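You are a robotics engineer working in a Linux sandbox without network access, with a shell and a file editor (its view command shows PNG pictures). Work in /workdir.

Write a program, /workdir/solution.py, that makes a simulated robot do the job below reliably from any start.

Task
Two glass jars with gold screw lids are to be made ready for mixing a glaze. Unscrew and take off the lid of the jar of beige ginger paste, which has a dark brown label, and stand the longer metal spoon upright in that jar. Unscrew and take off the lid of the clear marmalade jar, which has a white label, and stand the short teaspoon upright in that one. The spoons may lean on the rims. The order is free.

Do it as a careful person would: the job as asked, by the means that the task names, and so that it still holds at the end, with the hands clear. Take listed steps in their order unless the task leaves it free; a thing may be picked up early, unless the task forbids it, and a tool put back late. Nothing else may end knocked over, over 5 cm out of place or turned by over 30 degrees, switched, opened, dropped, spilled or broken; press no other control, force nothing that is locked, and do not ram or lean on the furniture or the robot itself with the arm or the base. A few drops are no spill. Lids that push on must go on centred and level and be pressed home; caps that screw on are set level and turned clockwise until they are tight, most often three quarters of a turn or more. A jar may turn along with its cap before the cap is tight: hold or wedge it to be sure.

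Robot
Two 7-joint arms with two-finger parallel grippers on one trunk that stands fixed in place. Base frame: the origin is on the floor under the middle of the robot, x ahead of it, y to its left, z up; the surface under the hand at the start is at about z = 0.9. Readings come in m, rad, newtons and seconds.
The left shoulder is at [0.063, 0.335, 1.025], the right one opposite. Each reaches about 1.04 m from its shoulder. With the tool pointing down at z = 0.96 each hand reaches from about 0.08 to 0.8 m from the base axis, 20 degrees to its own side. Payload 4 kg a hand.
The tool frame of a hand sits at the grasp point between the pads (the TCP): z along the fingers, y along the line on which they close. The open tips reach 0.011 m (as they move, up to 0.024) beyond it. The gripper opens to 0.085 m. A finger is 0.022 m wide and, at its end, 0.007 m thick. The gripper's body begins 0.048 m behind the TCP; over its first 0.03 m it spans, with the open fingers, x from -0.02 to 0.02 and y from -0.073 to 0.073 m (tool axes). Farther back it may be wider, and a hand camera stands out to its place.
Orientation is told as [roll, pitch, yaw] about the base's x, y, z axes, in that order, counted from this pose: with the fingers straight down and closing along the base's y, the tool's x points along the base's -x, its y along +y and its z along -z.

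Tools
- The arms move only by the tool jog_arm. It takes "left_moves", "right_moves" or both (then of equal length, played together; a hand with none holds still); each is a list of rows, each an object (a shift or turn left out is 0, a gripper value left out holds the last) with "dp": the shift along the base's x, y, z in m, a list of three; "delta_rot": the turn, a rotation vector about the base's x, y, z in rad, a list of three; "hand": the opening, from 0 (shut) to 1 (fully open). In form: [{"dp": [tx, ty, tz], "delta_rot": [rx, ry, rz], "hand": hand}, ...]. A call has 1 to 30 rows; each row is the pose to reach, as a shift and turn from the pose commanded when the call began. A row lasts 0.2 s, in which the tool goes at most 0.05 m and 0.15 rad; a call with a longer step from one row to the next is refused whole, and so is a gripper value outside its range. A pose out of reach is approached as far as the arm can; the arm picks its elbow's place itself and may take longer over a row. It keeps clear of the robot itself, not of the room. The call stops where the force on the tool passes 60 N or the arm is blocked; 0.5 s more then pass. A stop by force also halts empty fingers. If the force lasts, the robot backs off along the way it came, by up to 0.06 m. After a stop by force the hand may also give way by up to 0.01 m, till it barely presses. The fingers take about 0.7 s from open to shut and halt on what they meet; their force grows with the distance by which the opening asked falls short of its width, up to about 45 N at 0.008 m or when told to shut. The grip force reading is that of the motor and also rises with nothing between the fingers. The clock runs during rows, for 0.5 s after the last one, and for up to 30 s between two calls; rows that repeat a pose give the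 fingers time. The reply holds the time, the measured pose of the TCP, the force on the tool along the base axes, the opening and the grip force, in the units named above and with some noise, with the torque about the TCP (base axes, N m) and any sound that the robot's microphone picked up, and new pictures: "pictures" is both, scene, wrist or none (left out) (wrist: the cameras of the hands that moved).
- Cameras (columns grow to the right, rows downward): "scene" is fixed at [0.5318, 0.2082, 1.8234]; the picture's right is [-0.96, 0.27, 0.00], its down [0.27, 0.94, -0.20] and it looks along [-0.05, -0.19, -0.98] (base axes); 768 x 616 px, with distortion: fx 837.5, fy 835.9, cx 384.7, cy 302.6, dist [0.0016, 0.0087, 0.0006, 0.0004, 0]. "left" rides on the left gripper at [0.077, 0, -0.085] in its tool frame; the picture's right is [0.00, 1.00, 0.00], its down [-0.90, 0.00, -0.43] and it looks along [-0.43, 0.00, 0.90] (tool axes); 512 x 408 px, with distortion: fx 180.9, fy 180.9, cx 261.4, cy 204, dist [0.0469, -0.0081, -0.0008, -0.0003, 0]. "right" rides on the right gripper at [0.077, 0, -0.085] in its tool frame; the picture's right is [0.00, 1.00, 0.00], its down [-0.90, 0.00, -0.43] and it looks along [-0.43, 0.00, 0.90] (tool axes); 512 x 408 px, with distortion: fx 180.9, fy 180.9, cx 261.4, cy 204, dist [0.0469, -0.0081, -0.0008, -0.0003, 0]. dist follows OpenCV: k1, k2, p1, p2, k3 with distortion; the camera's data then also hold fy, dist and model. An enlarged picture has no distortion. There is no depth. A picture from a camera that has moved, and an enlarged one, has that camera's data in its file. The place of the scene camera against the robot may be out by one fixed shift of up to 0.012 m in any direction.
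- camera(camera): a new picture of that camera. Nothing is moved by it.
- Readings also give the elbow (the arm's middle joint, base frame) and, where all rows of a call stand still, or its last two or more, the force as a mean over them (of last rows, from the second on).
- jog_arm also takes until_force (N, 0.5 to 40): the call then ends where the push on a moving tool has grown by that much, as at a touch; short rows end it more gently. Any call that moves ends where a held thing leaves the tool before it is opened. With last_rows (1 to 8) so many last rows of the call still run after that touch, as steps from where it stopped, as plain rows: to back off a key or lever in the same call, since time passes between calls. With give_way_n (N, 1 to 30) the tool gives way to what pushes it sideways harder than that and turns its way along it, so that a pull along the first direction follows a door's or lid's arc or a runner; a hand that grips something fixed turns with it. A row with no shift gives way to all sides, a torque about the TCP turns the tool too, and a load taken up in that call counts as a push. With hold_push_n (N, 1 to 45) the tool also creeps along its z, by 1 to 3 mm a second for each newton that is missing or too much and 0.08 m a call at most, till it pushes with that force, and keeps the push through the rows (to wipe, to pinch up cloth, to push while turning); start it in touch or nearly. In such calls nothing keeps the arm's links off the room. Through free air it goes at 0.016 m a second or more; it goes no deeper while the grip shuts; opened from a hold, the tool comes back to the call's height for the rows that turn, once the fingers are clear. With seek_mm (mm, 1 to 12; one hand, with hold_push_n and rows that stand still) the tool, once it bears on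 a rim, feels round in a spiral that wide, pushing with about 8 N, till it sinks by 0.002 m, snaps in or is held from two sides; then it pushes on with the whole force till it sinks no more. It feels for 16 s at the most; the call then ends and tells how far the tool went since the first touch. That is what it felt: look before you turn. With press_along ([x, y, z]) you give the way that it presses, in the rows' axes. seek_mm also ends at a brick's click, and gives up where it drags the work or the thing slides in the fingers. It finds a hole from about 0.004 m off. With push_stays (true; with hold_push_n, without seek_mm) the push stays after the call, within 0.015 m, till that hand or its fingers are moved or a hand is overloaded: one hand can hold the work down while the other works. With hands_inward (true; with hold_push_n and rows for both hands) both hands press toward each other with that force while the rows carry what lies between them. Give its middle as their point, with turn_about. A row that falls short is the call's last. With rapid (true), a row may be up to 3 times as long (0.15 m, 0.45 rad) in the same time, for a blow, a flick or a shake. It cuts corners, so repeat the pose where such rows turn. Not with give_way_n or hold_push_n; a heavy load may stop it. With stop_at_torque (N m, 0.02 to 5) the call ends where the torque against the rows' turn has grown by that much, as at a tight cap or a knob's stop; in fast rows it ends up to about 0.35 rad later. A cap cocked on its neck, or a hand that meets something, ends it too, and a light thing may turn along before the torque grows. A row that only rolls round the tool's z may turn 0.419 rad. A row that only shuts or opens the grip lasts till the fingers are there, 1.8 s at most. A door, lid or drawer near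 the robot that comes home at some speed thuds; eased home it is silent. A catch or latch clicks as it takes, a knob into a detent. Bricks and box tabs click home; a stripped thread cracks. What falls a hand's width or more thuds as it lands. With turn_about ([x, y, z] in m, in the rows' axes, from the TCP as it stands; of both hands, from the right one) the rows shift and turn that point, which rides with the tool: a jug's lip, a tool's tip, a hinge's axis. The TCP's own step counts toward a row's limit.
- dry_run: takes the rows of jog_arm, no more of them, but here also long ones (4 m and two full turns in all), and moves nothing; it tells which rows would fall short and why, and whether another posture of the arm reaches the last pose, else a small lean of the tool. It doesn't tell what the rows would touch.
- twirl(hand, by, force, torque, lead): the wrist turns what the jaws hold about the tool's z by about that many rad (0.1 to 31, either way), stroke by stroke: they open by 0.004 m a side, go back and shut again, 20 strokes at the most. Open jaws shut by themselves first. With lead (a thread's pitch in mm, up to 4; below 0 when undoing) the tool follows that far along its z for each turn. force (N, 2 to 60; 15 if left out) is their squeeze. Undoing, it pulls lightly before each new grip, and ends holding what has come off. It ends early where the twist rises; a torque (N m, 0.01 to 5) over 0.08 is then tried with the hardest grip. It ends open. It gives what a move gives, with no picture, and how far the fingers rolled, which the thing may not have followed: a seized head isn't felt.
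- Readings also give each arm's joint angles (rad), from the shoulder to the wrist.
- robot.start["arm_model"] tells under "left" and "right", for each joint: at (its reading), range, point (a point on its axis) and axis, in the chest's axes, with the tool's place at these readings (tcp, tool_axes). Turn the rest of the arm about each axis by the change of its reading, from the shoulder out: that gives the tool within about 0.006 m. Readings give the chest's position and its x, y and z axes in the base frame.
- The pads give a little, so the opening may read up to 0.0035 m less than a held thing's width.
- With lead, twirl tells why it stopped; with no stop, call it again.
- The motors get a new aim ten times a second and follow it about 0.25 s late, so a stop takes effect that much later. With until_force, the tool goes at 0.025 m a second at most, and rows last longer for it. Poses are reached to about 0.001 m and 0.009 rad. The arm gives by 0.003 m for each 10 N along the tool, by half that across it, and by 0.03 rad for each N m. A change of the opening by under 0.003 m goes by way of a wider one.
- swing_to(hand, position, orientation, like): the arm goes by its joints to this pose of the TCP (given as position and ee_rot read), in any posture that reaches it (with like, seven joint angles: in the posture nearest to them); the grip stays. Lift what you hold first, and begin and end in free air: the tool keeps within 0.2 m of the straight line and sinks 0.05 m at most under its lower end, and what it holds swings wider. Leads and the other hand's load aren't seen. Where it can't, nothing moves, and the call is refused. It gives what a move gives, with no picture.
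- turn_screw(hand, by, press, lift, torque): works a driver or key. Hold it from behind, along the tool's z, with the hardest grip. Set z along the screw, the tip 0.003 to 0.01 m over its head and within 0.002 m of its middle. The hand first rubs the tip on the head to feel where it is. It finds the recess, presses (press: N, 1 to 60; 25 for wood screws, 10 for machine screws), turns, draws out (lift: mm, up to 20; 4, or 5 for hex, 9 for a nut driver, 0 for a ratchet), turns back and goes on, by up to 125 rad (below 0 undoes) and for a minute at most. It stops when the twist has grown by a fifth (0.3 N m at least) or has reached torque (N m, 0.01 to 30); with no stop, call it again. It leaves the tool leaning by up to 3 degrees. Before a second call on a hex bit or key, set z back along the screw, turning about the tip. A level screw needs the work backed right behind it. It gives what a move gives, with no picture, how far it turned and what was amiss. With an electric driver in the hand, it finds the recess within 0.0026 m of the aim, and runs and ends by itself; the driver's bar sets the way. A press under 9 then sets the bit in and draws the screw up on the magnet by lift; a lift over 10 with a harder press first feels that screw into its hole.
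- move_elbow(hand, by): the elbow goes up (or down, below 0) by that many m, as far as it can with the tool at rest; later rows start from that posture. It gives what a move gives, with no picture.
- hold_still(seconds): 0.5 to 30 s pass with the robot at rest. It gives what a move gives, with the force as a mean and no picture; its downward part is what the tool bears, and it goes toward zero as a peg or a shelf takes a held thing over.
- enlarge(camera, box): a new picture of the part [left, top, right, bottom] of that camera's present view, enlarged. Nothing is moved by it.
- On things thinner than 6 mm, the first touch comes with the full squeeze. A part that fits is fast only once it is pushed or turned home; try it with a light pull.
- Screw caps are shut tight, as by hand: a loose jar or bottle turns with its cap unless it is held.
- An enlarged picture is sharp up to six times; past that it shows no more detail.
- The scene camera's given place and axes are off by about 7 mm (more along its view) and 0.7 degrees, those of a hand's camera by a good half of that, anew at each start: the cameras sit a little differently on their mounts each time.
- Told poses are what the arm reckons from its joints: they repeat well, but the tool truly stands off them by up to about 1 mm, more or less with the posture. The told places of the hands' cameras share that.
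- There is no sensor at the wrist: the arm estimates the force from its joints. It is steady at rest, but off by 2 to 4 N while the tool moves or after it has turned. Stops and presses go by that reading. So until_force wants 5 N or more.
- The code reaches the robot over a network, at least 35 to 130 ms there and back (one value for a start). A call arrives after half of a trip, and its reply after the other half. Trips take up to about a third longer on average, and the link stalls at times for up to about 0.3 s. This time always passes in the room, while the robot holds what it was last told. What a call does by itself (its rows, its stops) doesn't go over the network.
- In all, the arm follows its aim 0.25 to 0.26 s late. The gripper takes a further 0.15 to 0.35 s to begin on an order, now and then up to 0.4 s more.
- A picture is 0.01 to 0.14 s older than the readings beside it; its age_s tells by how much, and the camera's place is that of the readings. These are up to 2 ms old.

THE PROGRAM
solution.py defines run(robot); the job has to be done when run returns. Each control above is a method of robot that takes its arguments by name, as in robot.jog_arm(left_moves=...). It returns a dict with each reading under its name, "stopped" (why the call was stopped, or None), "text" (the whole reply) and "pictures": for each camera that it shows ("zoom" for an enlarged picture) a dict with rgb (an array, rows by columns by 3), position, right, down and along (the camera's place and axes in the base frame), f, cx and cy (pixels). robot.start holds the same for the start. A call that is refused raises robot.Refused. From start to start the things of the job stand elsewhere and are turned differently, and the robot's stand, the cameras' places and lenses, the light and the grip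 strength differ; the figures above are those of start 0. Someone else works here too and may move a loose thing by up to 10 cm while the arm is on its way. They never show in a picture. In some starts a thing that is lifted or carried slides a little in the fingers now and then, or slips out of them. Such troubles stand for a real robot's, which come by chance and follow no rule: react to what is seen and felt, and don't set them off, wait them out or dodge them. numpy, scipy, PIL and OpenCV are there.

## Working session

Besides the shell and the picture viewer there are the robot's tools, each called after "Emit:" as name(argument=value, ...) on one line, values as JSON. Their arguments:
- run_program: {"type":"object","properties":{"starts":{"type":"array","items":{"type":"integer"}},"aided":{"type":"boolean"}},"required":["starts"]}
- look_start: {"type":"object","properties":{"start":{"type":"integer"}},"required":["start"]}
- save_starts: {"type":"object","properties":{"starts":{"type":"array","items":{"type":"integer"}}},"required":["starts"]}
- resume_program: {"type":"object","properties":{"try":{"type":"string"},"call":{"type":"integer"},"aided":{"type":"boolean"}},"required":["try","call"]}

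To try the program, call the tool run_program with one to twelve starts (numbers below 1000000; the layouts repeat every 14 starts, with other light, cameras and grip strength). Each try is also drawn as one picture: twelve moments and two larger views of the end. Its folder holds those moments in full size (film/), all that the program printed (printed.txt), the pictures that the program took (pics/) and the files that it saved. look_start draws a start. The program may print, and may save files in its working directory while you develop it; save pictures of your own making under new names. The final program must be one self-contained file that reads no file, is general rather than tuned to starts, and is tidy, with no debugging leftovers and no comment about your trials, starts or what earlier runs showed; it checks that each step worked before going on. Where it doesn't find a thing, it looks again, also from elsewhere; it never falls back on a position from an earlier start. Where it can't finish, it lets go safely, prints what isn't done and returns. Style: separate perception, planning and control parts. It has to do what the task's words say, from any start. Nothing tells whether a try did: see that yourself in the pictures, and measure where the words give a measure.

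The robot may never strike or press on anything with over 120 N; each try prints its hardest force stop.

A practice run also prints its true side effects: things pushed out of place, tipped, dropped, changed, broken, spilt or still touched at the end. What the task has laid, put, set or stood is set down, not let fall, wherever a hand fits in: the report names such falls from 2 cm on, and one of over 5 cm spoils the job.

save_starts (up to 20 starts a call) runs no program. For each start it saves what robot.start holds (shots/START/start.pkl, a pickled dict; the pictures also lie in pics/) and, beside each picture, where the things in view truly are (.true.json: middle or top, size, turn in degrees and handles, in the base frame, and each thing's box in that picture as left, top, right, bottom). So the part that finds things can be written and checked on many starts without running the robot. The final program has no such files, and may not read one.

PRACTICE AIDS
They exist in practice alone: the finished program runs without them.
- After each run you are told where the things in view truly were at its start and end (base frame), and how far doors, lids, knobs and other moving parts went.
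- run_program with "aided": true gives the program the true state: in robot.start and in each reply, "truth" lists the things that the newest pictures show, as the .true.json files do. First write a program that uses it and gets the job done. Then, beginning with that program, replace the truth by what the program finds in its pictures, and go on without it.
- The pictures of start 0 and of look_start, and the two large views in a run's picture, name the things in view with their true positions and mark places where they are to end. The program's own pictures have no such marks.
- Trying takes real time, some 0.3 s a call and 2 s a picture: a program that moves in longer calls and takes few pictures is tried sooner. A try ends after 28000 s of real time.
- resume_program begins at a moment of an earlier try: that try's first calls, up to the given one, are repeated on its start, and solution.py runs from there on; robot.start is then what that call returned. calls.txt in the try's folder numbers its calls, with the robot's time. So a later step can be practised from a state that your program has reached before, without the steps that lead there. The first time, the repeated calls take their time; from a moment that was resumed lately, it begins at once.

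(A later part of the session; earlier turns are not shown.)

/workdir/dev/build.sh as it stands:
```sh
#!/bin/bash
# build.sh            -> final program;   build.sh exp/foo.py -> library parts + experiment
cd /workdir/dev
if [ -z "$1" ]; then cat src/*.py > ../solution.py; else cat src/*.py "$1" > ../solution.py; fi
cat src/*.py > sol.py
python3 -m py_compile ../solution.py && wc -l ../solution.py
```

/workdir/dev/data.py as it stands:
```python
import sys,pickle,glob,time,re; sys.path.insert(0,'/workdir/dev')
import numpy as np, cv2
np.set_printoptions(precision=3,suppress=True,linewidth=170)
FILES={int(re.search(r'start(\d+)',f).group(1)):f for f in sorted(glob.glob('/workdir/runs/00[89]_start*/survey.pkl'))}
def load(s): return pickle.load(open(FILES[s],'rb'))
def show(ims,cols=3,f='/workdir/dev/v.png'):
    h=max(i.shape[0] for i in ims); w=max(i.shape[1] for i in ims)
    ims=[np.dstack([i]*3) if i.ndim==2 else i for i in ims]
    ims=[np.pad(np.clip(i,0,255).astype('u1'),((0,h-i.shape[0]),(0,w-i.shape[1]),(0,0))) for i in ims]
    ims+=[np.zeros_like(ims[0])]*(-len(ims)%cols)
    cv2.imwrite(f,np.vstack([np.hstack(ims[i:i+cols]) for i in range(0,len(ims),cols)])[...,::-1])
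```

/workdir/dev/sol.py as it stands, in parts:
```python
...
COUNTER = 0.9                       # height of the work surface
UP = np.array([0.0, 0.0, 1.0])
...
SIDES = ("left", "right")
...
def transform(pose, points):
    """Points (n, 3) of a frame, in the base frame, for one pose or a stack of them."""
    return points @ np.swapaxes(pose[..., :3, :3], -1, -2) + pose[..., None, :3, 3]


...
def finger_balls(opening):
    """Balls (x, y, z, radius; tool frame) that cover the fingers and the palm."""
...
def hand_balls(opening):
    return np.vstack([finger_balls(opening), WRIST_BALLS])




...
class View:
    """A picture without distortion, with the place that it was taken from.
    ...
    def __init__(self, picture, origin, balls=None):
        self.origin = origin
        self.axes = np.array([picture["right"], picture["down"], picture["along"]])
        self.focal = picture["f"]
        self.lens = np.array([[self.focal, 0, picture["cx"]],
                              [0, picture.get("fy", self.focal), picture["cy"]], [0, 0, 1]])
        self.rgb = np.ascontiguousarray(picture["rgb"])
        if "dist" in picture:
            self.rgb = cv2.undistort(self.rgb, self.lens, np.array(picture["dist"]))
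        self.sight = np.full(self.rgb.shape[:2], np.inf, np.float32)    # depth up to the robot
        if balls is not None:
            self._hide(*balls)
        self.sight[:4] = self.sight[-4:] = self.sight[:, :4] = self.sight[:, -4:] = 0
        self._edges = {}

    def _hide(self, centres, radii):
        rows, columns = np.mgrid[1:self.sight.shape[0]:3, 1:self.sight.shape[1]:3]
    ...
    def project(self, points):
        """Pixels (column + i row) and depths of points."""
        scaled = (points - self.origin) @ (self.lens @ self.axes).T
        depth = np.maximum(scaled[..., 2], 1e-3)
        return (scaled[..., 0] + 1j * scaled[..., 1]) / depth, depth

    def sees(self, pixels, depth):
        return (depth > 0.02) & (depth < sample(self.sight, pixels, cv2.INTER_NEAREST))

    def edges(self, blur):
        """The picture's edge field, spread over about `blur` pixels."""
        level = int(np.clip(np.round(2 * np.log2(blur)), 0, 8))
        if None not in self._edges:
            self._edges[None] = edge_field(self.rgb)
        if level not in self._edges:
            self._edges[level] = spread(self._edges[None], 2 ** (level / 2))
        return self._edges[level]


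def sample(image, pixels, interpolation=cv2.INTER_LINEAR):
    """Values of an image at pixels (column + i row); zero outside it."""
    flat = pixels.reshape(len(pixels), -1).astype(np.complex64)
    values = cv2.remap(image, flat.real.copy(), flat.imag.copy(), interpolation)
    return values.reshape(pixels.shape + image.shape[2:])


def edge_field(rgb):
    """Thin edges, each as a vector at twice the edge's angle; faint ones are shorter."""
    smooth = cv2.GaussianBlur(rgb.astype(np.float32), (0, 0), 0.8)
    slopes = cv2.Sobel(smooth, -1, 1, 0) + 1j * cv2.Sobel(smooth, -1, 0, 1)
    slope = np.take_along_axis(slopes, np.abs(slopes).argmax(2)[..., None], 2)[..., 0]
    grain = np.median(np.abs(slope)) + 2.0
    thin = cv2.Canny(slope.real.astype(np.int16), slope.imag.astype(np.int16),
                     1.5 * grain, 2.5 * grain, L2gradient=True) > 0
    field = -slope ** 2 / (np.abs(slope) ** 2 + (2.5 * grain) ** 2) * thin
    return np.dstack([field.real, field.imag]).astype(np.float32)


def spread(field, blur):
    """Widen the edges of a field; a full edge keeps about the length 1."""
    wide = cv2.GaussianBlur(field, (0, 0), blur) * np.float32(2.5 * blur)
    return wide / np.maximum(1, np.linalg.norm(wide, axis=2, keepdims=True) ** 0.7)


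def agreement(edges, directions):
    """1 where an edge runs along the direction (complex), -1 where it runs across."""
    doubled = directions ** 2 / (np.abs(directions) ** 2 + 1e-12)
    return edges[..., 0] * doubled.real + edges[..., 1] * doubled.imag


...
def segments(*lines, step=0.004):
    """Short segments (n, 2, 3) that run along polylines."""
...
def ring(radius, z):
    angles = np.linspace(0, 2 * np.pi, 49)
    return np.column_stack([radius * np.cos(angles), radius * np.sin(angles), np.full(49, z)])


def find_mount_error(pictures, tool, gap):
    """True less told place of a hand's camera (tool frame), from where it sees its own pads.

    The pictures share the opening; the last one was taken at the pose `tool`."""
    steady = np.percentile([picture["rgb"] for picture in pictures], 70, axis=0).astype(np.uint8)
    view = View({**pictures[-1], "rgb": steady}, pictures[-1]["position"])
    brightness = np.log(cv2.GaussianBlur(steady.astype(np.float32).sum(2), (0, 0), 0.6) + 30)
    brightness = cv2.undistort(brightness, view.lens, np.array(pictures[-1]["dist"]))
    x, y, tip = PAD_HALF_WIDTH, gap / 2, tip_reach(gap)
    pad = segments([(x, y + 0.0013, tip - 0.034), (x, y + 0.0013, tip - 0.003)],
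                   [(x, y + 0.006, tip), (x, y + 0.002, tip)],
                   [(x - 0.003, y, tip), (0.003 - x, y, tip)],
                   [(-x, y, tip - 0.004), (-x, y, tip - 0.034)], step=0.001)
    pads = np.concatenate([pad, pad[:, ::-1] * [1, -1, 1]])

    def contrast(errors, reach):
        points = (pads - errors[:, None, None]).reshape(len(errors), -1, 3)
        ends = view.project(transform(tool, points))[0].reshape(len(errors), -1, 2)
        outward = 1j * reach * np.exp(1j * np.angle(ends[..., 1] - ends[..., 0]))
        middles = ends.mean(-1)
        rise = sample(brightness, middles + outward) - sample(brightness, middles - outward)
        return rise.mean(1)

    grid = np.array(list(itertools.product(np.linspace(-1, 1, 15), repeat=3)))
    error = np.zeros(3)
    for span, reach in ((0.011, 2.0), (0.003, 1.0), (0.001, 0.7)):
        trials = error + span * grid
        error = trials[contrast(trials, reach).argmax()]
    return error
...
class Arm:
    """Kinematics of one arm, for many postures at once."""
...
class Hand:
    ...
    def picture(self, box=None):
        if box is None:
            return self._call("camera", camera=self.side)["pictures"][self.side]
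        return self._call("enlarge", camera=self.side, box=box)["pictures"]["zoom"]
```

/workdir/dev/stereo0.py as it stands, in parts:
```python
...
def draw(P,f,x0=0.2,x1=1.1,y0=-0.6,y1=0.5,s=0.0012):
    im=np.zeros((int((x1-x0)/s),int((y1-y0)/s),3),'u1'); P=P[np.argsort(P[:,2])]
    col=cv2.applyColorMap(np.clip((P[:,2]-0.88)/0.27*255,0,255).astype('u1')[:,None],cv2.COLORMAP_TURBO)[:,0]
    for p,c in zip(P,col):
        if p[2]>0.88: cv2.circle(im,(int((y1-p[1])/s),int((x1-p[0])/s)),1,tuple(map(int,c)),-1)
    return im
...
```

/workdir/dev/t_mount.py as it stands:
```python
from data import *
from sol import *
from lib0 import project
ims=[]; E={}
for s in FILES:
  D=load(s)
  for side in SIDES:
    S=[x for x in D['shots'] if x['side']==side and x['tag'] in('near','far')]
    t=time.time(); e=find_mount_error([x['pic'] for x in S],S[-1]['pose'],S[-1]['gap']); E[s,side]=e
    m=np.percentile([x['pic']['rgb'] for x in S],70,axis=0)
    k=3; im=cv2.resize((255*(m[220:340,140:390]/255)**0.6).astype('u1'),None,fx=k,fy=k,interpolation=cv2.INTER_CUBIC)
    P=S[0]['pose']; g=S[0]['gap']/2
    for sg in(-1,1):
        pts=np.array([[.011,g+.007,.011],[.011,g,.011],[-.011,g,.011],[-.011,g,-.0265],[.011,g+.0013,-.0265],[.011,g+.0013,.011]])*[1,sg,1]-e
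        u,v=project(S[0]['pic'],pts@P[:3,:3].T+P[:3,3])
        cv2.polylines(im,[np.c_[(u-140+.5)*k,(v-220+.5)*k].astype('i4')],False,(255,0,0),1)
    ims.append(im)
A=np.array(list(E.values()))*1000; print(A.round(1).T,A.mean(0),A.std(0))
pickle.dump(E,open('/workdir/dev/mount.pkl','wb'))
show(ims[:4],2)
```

View /workdir/dev/v.png

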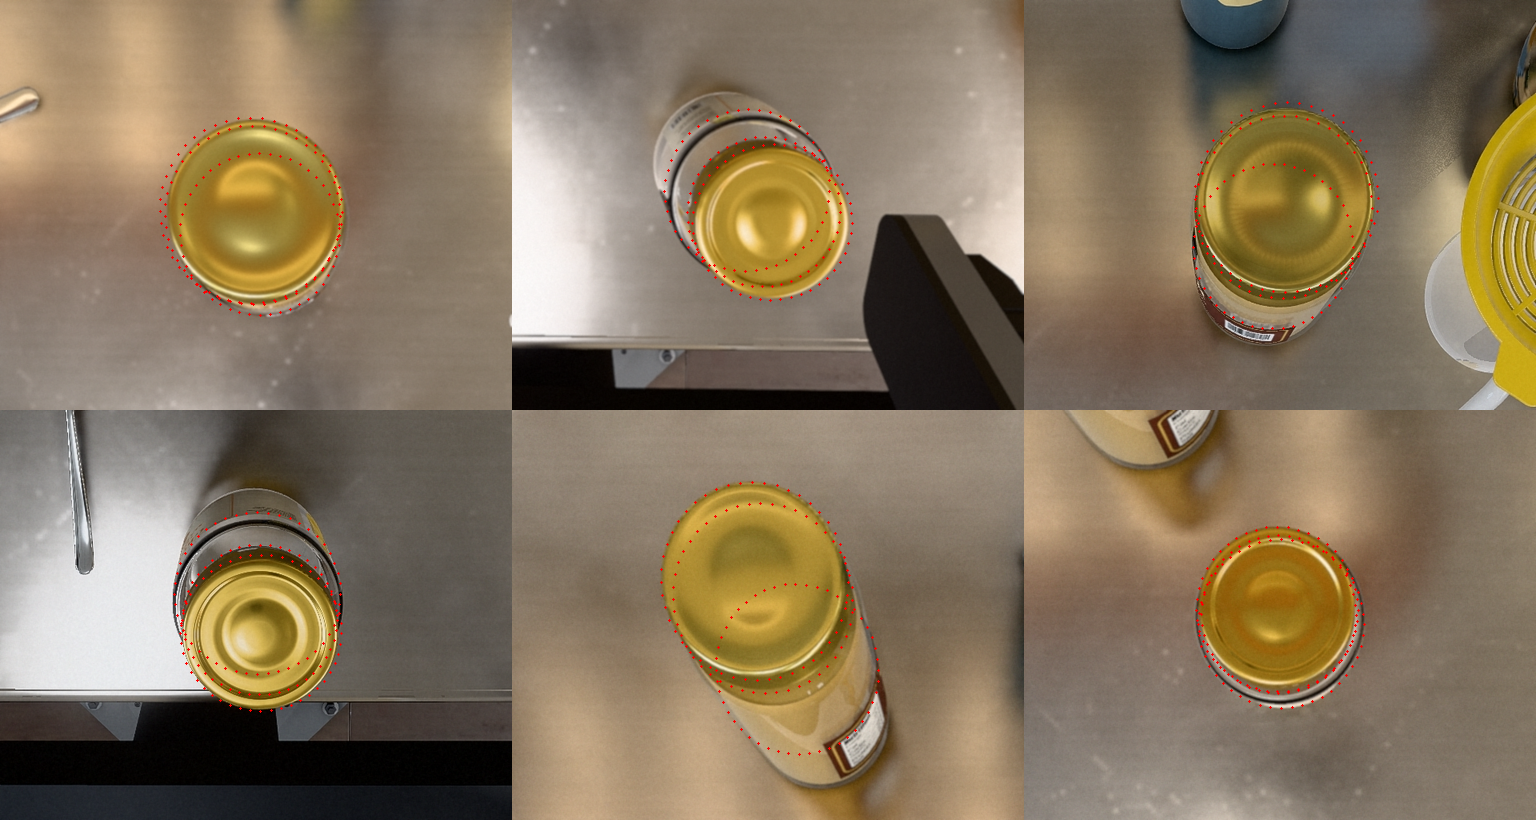

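```bash
cd /workdir && cat > dev/src/05_things.py <<'E'


# Along a spoon from the bowl's tip, in thousandths of its length:
# distance, half width, and height of the edge while it lies with the bowl up.
SPOON_SHAPE = np.array([
    (0, 0, 82), (0, 18, 82), (16, 42, 82), (42, 66, 82), (85, 90, 83), (132, 100, 84),
    (175, 103, 85), (222, 95, 86), (265, 74, 87), (296, 48, 88), (318, 24, 90), (345, 16, 92),
    (423, 16, 87), (530, 21, 66), (635, 26, 42), (740, 29, 21), (820, 31, 11), (925, 32, 8),
    (968, 32, 12), (990, 23, 14), (1000, 0, 15)]) / 1000


@dataclass
class Spoon:
    """Its frame has the origin under the bowl's tip, x toward the handle, z out of the bowl."""
    name: str
    length: float
    pose: np.ndarray = None
    standing: bool = False

    def point(self, share):
        """Point of the middle line (spoon frame) at this share of the length from the tip."""
        height = np.interp(share, SPOON_SHAPE[:, 0], SPOON_SHAPE[:, 2])
        return np.array([share, 0.0, height]) * self.length

    def outline(self, step=0.004):
        edge = SPOON_SHAPE * self.length
        return segments(np.vstack([edge, edge[::-1] * [1, -1, 1]]), step=step)

    def balls(self):
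        shares = np.linspace(0.08, 0.98, 13)
        widths = np.interp(shares, SPOON_SHAPE[:, 0], SPOON_SHAPE[:, 1]) * self.length
        return np.array([[*self.point(share), width + 0.001] for share, width in zip(shares, widths)])


@dataclass
class Jar:
    """Heights are counted from the counter."""
    name: str
    radius: float
    shoulder: float
    rim: float
    rim_radius: float
    lid_radius: float
    lid_bottom: float
    lid_top: float
    filled: bool            # with beige paste; otherwise it is clear
    spoon: Spoon
    place: np.ndarray = None
    closed: bool = True
    lid_place: np.ndarray = None

    @property
    def top(self):
        return COUNTER + (self.lid_top if self.closed else self.rim)

    def outline(self, closed):
        if closed:
            return segments(ring(self.lid_radius, self.lid_top - 0.001))
        return segments(ring(self.rim_radius, self.rim))


def jars_of_the_job():
    return [Jar("marmalade jar", radius=0.036, shoulder=0.08, rim=0.103, rim_radius=0.028,
                lid_radius=0.0305, lid_bottom=0.092, lid_top=0.106, filled=False,
                spoon=Spoon("teaspoon", 0.14)),
            Jar("ginger paste jar", radius=0.0375, shoulder=0.106, rim=0.125, rim_radius=0.032,
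                lid_radius=0.0345, lid_bottom=0.117, lid_top=0.128, filled=True,
                spoon=Spoon("long spoon", 0.189))]
E
cat > dev/src/12_search.py <<'E'


CELL = 0.002
PLAN_X, PLAN_Y = np.meshgrid(np.arange(0.2, 1.0, CELL), np.arange(-0.55, 0.55, CELL), indexing="ij")


def seen_from_above(view, z):
    """The view laid onto the level plane at height z, and where that plane is seen well."""
    pixels, depth = view.project(np.dstack([PLAN_X, PLAN_Y, np.full_like(PLAN_X, z)]))
    seen = view.sees(pixels, depth) & (depth < 3.5 * (view.origin[2] - z))
    return sample(view.rgb, pixels), cv2.erode(seen.astype(np.uint8), np.ones((5, 5))) > 0


def plan_edges(views, z):
    """Edges on the level plane at height z; those of other heights blur away between views."""
    total, count = 0.0, 0.0
    for view in views:
        rgb, seen = seen_from_above(view, z)
        if seen.any():
            total = total + spread(edge_field(rgb, seen), 1.0) * seen[..., None]
            count = count + seen
    return (total / np.maximum(count, 3)[..., None]).astype(np.float32)


def scan(layers, outline):
    """Match of an outline with its origin at each cell of the plan; `layers` maps z to edges."""
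    heights = np.array(list(layers))
    middles, runs = outline.mean(1), outline[:, 1] - outline[:, 0]
    margin = int(np.abs(middles[:, :2]).max() / CELL) + 2
    total = np.zeros(np.add(PLAN_X.shape, 2 * margin), np.float32)
    for middle, run in zip(middles, runs):
        edges = layers[heights[np.abs(heights - middle[2]).argmin()]]
        row, column = margin - np.rint(middle[:2] / CELL).astype(int)
        total[row:row + PLAN_X.shape[0], column:column + PLAN_X.shape[1]] += agreement(
            edges, np.complex64(run[1] + 1j * run[0]))
    return total[margin:-margin, margin:-margin] / len(outline)


def peaks(scores, count, apart):
    """Cells of the best local maxima."""
    rows, columns = np.nonzero(scores == ndimage.maximum_filter(scores, int(apart / CELL)))
    order = np.argsort(-scores[rows, columns])[:count]
    return list(zip(rows[order], columns[order]))


def level_poses(rows):
    """Poses on the counter from rows of (x, y, turn)."""
    poses = np.tile(np.eye(4), (len(rows), 1, 1))
    poses[:, :3, :3] = Rotation.from_rotvec(rows[:, 2:] * UP).as_matrix()
    poses[:, :2, 3], poses[:, 2, 3] = rows[:, :2], COUNTER
    return poses


def placed(poses, outline):
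    return transform(poses, outline.reshape(-1, 3)).reshape(len(poses), *outline.shape)


def yellowness(views, points):
    """Median over the views that see each point: near 0 for steel and glass, over 0.5 for gold."""
    values = []
    for view in views:
        pixels, depth = view.project(points)
        red, green, blue = sample(view.rgb, pixels).astype(float).T
        values.append(np.where(view.sees(pixels, depth),
                               (np.minimum(red, green) - blue) / (np.maximum(red, green) + 10), np.nan))
    values = np.array(values)
    return np.nanmedian(values[:, np.isfinite(values).any(0)], axis=0)
E
python3 - <<'E'
p='/workdir/dev/src/10_perception.py'; s=open(p).read()
s=s.replace("def edge_field(rgb):","def edge_field(rgb, seen):").replace("np.median(np.abs(slope)) + 2.0","np.median(np.abs(slope[seen])) + 2.0").replace("edge_field(self.rgb)","edge_field(self.rgb, self.sight > 0.3)")
open(p,'w').write(s)
E
cat >> dev/data.py <<'E'
def views(D,s,tags=('near','far')):
    import sol
    E=pickle.load(open('/workdir/dev/mount.pkl','rb')); A={k:sol.Arm(D['start'],k) for k in sol.SIDES}; out=[]
    for x in D['shots']:
        if x['tag'] in tags:
            b=[A[k].balls(x['q'][k][None],sol.hand_balls(.085) if k!=x['side'] else sol.finger_balls(.085)) for k in sol.SIDES]
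            v=sol.View(x['pic'],x['pic']['position']+x['pose'][:3,:3]@E[s,x['side']],(np.vstack([c[0] for c,r in b]),np.concatenate([r for c,r in b])))
            v.tag=x['tag']; v.side=x['side']; out.append(v)
    return out
E
cat > dev/t_scan.py <<'E'
from data import *
from sol import *
ims=[]
for s in [int(a) for a in sys.argv[1:]] or FILES:
    D=load(s); t0=time.time(); V=views(D,s); t1=time.time()
    line=f'{s}:'
    for jar,tn in zip(jars_of_the_job(),('lid','gold jar lid')):
        z=COUNTER+jar.lid_top-.001; o=jar.outline(True); L={z:plan_edges(V,z)}; sc=scan(L,o+UP*COUNTER); tr=np.array(D['truth'][tn]['centre'])
        for r,c in peaks(sc,3,0.04):
            p=np.array([PLAN_X[r,c],PLAN_Y[r,c],0]); d=np.linalg.norm((p-tr)[:2])
            line+=f" {'*' if d<.01 else ''}{sc[r,c]:.2f}"+(f'({d*1000:.0f})' if d<.01 else '')
        line+=' |'; ims.append(sc[::-1,::-1]*300)
    t2=time.time()
    L={z:plan_edges([v for v in V if v.tag=='near'],z) for z in COUNTER+np.array([.003,.009,.015])}
    ims.append(np.linalg.norm(L[COUNTER+.009],axis=2)[::-1,::-1]*300)
    for jar,tn in zip(jars_of_the_job(),('teaspoon','spoon')):
        sp=jar.spoon; o=sp.outline(sp.length/22)-[sp.length/2,0,0]; yaws=np.radians(np.arange(0,360,4))
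        S=np.array([scan(L,x) for x in placed(level_poses(np.c_[0*yaws,0*yaws,yaws]),o)]); sc=S.max(0); tr=D['truth'][tn]
        for r,c in peaks(sc,4,0.04):
            p=np.array([PLAN_X[r,c],PLAN_Y[r,c],0]); d=np.linalg.norm((p-tr['centre'])[:2]); dy=(np.degrees(yaws[S[:,r,c].argmax()])-tr['yaw'])%360-180
            line+=f" {'*' if d<.02 else ''}{sc[r,c]:.2f}"+(f'({d*1000:.0f},{dy:.0f})' if d<.02 else '')
        line+=' |'
    ims.append(sc[::-1,::-1]*300)
    print(line,round(t1-t0),round(t2-t1),round(time.time()-t2),flush=True)
show(ims[:8],4)
E
dev/build.sh; cd dev; python3 t_scan.py 1 10; cat /tmp/bash_jobs.1000/f217bbc381ab/stdout
```

```text
579 ../solution.py
1: *0.61(2) 0.28 0.21 | *0.39(1) 0.24 0.18 | *0.41(2,1) 0.36 0.32 0.30 | *0.35(6,2) 0.28 0.27 0.27 | 1 2 8
10: *0.61(1) 0.28 0.24 | *0.54(1) 0.22 0.21 | 0.42 0.35 0.35 0.35 | *0.47(1,-2) 0.29 0.28 0.28 | 1 2 6
1 l [ 18.21 -37.23  12.34  -0.07  -0.57   0.27] [-1.9 -2.3  4.1] 9772 0.48
1 r [ 21.9  -31.92   2.36   0.03   0.04  -0.35] [ 5.6  0.3 -3. ] 9772 0.48
10 l [115.65  -1.05  30.11   0.03  -0.19  -0.07] [ 0.6 -0.7  3. ] 12522 0.56
10 r [110.14   2.13  36.39  -0.28  -0.25   0.11] [-4.4  1.6  8.3] 12522 0.56
11 l [45.62 -0.63 15.14  0.06 -0.17 -0.12] [-0.1  2.9 -5.4] 14751 0.46
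11 r [41.98 -1.79 17.98  0.02  0.03 -0.32] [-2.   2.9 -1.4] 14751 0.46
12 l [129.03  -3.49  43.47  -0.14  -0.34   0.11] [2.3 1.7 4.4] 9405 1.25
12 r [127.05   2.44  42.9    0.45  -0.66   0.34] [-2.3  1.1  2.7] 9405 1.25
13 l [60.46 51.06 21.15  0.09 -0.07 -0.23] [-4.3  5.  -1.7] 13938 0.6
13 r [61.44 51.57 20.91  0.05 -0.66  0.16] [-3.3  0.9 -1.1] 13938 0.6
14 l [15.93 -1.75  8.16 -0.06  0.1   0.11] [2.4 0.  5.3] 13747 0.76
14 r [13.23 -5.51  5.01  0.12 -0.09 -0.12] [ 0.9 -0.6  1.7] 13747 0.76
16 l [120.7   -1.73  37.54   0.04  -0.18  -0.22] [-5.1 -0.3  5.7] 10518 0.85
16 r [122.5    1.53  31.88   0.04  -0.36  -0.04] [-0.6  1.4  0.6] 10518 0.85
17 l [76.88  3.39 11.12 -0.06 -0.13  0.13] [-4.6  2.7 -8.1] 11912 0.54
17 r [81.08  3.77 19.39  0.54 -0.07  0.06] [-1.1  1.7  2.3] 11912 0.54
18 l [ 2.82  3.73  2.85 -0.41  0.05 -0.38] [2.6 6.3 4.9] 10131 0.54
18 r [-6.57 -4.44  8.19 -0.12 -0.25  0.37] [-8.  -2.4  9. ] 10131 0.54
5 l [ -3.77 105.47  -1.16  -0.11  -0.24  -0.24] [-1.9  3.6 -1.4] 8367 0.51
5 r [  0.72 109.66   1.54   0.85  -0.25  -0.39] [2.7 2.  1.4] 8367 0.51
6 l [108.1  -87.35  21.77  -0.35   0.19  -0.11] [ 0.9  2.1 -1.1] 10978 0.66
6 r [108.45 -83.88  28.82  -0.17   0.06  -0.02] [-1.1  1.6  8.1] 10978 0.66
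7 l [  44.39 -104.35   23.     -0.53   -0.2    -0.27] [-0.6  0.4  7.4] 11106 0.36
7 r [  43.08 -103.5     8.96    0.3    -0.43   -0.04] [-0.1 -2.7 -5. ] 11106 0.36
8 l [37.24 -1.23  9.08  0.06 -0.37 -0.14] [ 6.9  2.  -4. ] 11172 0.31
8 r [30.61 -2.69  7.48 -0.33 -0.28 -0.46] [ 1.6  0.7 -5.3] 11172 0.31
9 l [96.96  0.21 30.88 -0.3  -0.08 -0.2 ] [ 2.  0. -3.] 10438 0.87
9 r [96.73  1.64 36.96  0.19 -0.06 -0.23] [2.3 1.  4.6] 10438 0.87
```

View /workdir/dev/v.png

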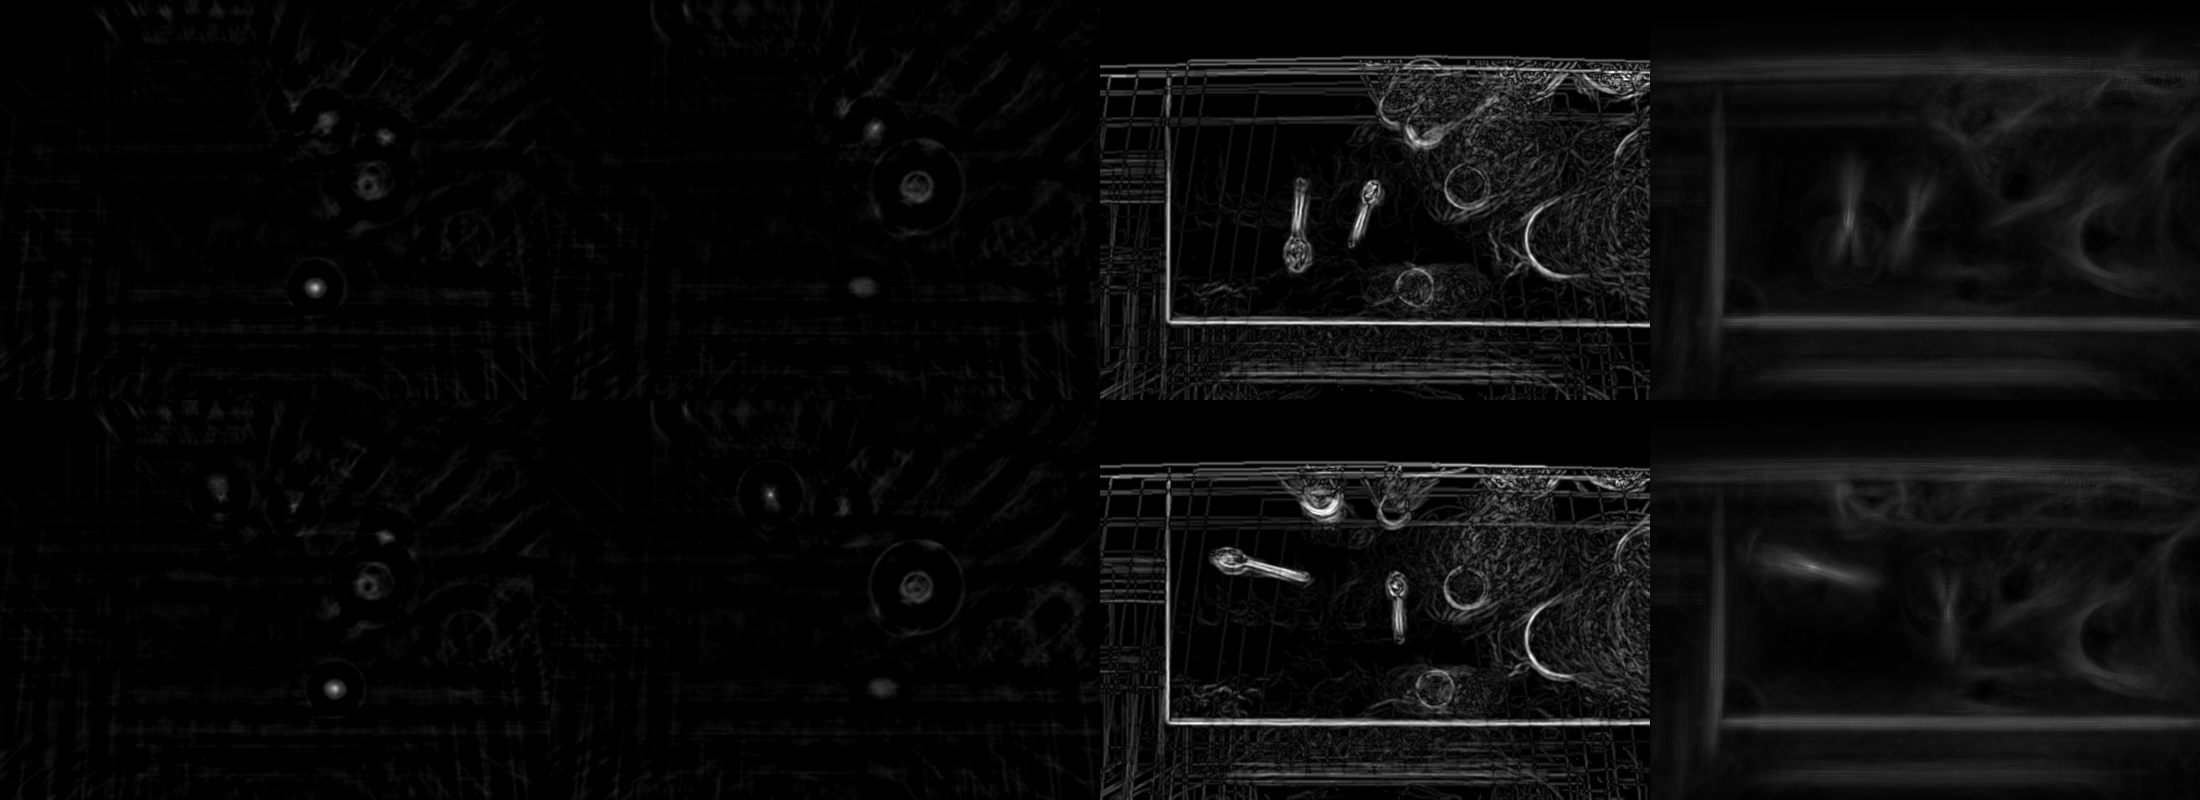

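```bash
cd /workdir && python3 - <<'E'
p='/workdir/dev/src/10_perception.py'; s=open(p).read()
old=s[s.index('        self.rgb = np.ascontiguousarray'):s.index('        self._edges = {}')]
new='''        self.rgb = np.ascontiguousarray(picture["rgb"])
        filled = np.ones(self.rgb.shape[:2], np.uint8)
        if "dist" in picture:
            self.rgb, filled = (cv2.undistort(image, self.lens, np.array(picture["dist"]))
                                for image in (self.rgb, filled))
        self.sight = np.full(filled.shape, np.inf, np.float32)      # depth up to the robot
        if balls is not None:
            self._hide(*balls)
        self.sight[~ndimage.binary_erosion(filled, iterations=4)] = 0
'''
s=s.replace(old,new)
s=s.replace("[(x, y + 0.006, tip), (x, y + 0.002, tip)]","[(x, y + 0.006, tip - 0.002), (x, y + 0.002, tip - 0.002)]")
open(p,'w').write(s)
E
cat > dev/src/11_stereo.py <<'E'


def edge_points(view, others):
    """The edges of one view in space: each at the depth where the other views look most alike."""
    def gray(of):
        return cv2.GaussianBlur(cv2.cvtColor(of.rgb, cv2.COLOR_RGB2GRAY).astype(np.float32), (0, 0), 0.6)

    def window_mean(image):
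        return cv2.blur(image, (5, 5))[rows, columns]

    outlines = cv2.Canny(cv2.GaussianBlur(view.rgb, (0, 0), 0.7), 25, 50, L2gradient=True) > 0
    rows, columns = np.nonzero(outlines & np.isinf(view.sight))
    rays, own = view.rays(columns, rows), gray(view)
    own_mean = window_mean(own)
    own_variance = window_mean(own * own) - own_mean ** 2
    nearness = np.linspace(1 / 1.1, 1 / 0.16, 110)
    total, count = np.zeros((2, len(nearness), len(rows)), np.float32)
    for other in others:
        image, projection = gray(other), other.lens @ other.axes
        for index, near in enumerate(nearness):
            plane = projection @ view.axes.T @ np.linalg.inv(view.lens)
            plane[:, 2] += projection @ (view.origin - other.origin) * near
            warped = cv2.warpPerspective(image, plane, own.shape[::-1],
                                         flags=cv2.INTER_LINEAR | cv2.WARP_INVERSE_MAP)
            mean = window_mean(warped)
            likeness = (window_mean(own * warped) - own_mean * mean) / np.sqrt(
                (own_variance + 4) * (window_mean(warped * warped) - mean ** 2 + 4))
            pixels, depth = other.project(view.origin + rays / near)
            seen = other.sees(pixels[None], depth + 1)[0]
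            total[index] += np.maximum(likeness, 0) * seen
            count[index] += seen
    scores = total / np.maximum(count, 0.7 * len(others))
    best, each = scores[1:-1].argmax(0) + 1, np.arange(len(rows))
    before, peak, after = (scores[best + step, each] for step in (-1, 0, 1))
    rival = np.where(np.abs(np.arange(len(nearness))[:, None] - best) > 4, scores, 0).max(0)
    between = np.clip(0.5 * (before - after) / np.minimum(before - 2 * peak + after, -1e-6), -1, 1)
    near = nearness[best] + between * (nearness[1] - nearness[0])
    return (view.origin + rays / near[:, None])[(peak > 0.6) & (peak - rival > 0.08)]


def point_cloud(views):
    """Edge points on which at least three of the views agree; the views face the same way."""
    clouds = []
    for view in views:
        nearest = sorted(views, key=lambda other: np.linalg.norm(other.origin - view.origin))
        clouds.append(edge_points(view, nearest[1:5]))
    trees = [cKDTree(cloud) for cloud in clouds]
    return np.vstack([cloud[sum(tree.query(cloud)[0] < 0.004 for tree in trees) >= 3] for cloud in clouds])
E
cat > dev/t_cloud.py <<'E'
from data import *
from sol import *
from stereo0 import draw
for s in [int(a) for a in sys.argv[1:]] or FILES:
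    D=load(s); V=views(D,s); t0=time.time()
    C=[point_cloud([v for v in V if v.tag==t and v.side==k]) for k in SIDES for t in('near','far')]
    pickle.dump(C,open(f'/workdir/dev/cloud{s}.pkl','wb')); print(s,[len(c) for c in C],round(time.time()-t0),flush=True)
E
dev/build.sh; cd dev; python3 t_mount.py | tail -1; python3 t_cloud.py 1 18; python3 - <<'E'
from data import *
from stereo0 import draw
ims=[]
for s in (1,18):
    P=np.vstack(pickle.load(open(f'cloud{s}.pkl','rb')))
    ims.append(draw(P[P[:,2]<1.3],0,s=.0014)[...,::-1])
    im=np.zeros((640,785,3),'u1')
    for p in P: cv2.circle(im,(int((p[0]-.1)/.0014),int((1.7-p[2])/.0014)),0,(255,255,255))
    ims.append(im)
show(ims,2)
E
```

```text
629 ../solution.py
 [ 3.9 -3.1  3.   8.3 -5.4 -1.4  4.4  2.4 -1.7 -1.1  5.7  1.9  5.7  0.6 -8.1  2.3  4.9  9.  -1.3  1.4 -1.1  8.1  7.9 -5.  -4.  -5.3 -3.   4.9]] [-0.378  1.163  1.199] [3.218 2.    4.641]
1 [16590, 11822, 24462, 16434] 34
18 [21010, 11947, 28742, 17887] 38
```

View /workdir/dev/v.png

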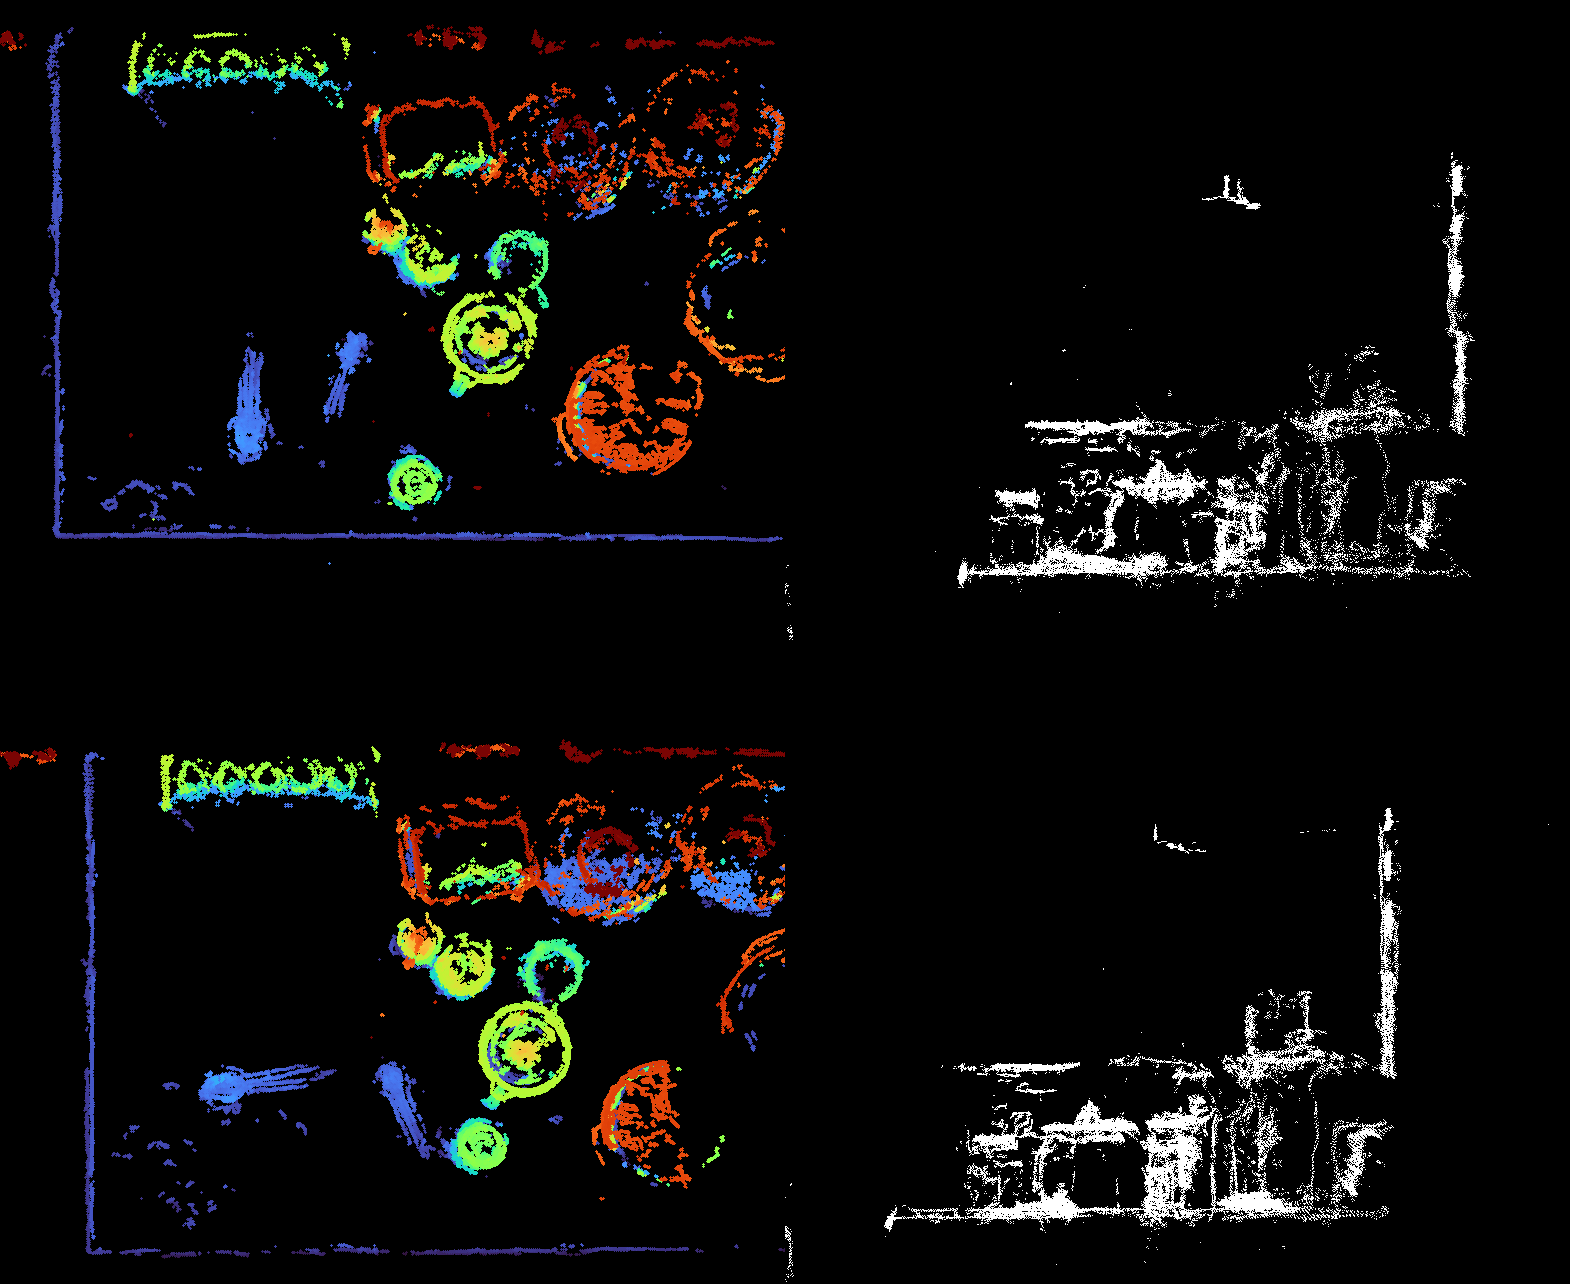

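```bash
cd /workdir
cd dev; (nohup python3 t_cloud.py 10 11 12 13 14 16 17 5 6 7 8 9 > cloud.log 2>&1 &) ; sleep 2; echo started
```

```text
started
```

```bash
cd /workdir/dev && sleep 400; cat cloud.log; cat > t_over.py <<'E'
from data import *
from sol import *
from stereo0 import draw
ims=[]
for s in FILES:
    try: P=np.vstack(pickle.load(open(f'cloud{s}.pkl','rb')))
    except FileNotFoundError: continue
    o=np.array(load(s)['truth']['batter tub']['centre'][:2])-(.473,-.385)
    d=cKDTree(P).query(P,k=[15])[0][:,0]; P=P[d<0.012]
    H=P[P[:,2]>1.32]; fr=np.percentile(H[:,0],0.2); N=H[H[:,0]<fr+.15]
    hull=ConvexHull(P[abs(P[:,2]-.9)<.008,:2]); V=hull.points[hull.vertices]
    odd=P[(P[:,2]>1.135)&(P[:,0]<.78+o[0])&(P[:,2]<1.32)]
    print(s,o,'front',round(fr-o[0],3),'min',round(H[:,0].min()-o[0],3),len(N),'under',np.percentile(N[:,2],[2,50]),'hull',V.min(0)-o,V.max(0)-o,'odd',len(odd))
    ims.append(draw(P[(P[:,2]<1.3)&(P[:,2]>.908)],0,x1=.95,y0=-.5,s=.002)[...,::-1])
show(ims[:12],4)
E
python3 t_over.py; df -h /workdir | tail -1
```

```text
10 [17089, 12589, 30604, 22352] 38
11 [20903, 12618, 36121, 20959] 58
12 [13431, 8559, 26659, 15425] 42
13 [19300, 11395, 31532, 19535] 33
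14 [22647, 13592, 35901, 23298] 39
16 [14665, 10194, 23296, 16225] 36
17 [22445, 12872, 33610, 20649] 35
5 [19999, 8278, 25763, 14898] 36
6 [18602, 11194, 30933, 20829] 36
7 [20111, 11201, 28641, 17953] 32
8 [22426, 13862, 29673, 18083] 35
9 [19104, 9437, 28039, 19961] 36
1 [0.05 0.  ] front 0.642 min 0.634 4677 under [1.408 1.413] hull [ 0.004 -0.745] [1.001 0.438] odd 16
10 [0.05 0.  ] front 0.657 min 0.653 4452 under [1.408 1.412] hull [ 0.003 -0.729] [0.998 0.433] odd 16
11 [0.05 0.05] front 0.665 min 0.661 4170 under [1.409 1.413] hull [ 0.295 -0.834] [0.999 0.428] odd 20
12 [ 0.   -0.05] front 0.669 min 0.667 2727 under [1.407 1.412] hull [ 0.055 -0.541] [0.998 0.433] odd 16
13 [0.05 0.  ] front 0.668 min 0.666 4748 under [1.406 1.411] hull [ 0.292 -0.737] [1.002 0.431] odd 0
14 [0. 0.] front 0.648 min 0.646 4155 under [1.406 1.413] hull [ 0.048 -0.744] [0.994 0.432] odd 72
16 [ 0.05 -0.05] front 0.666 min 0.664 3539 under [1.406 1.411] hull [ 0.006 -0.663] [1.008 0.434] odd 0
17 [0. 0.] front 0.644 min 0.642 4833 under [1.408 1.413] hull [ 0.293 -0.716] [1.003 0.428] odd 26
18 [-0.05 -0.05] front 0.667 min 0.666 3065 under [1.407 1.413] hull [ 0.103 -0.595] [0.995 0.432] odd 0
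5 [0. 0.] front 0.65 min 0.648 2843 under [1.407 1.415] hull [ 0.29  -0.729] [0.994 0.431] odd 101
6 [ 0.   -0.05] front 0.66 min 0.656 4587 under [1.408 1.411] hull [ 0.052 -0.552] [0.999 0.433] odd 1
7 [0.05 0.  ] front 0.665 min 0.664 3044 under [1.408 1.414] hull [ 0.002 -0.746] [1.002 0.434] odd 19
8 [0.05 0.  ] front 0.638 min 0.636 4255 under [1.41  1.418] hull [ 0.295 -0.832] [1.004 0.432] odd 15
9 [ 0.   -0.05] front 0.667 min 0.666 3653 under [1.406 1.413] hull [ 0.292 -0.606] [0.997 0.432] odd 0
/dev/vda        252G  2.1G   80G   3% /
```

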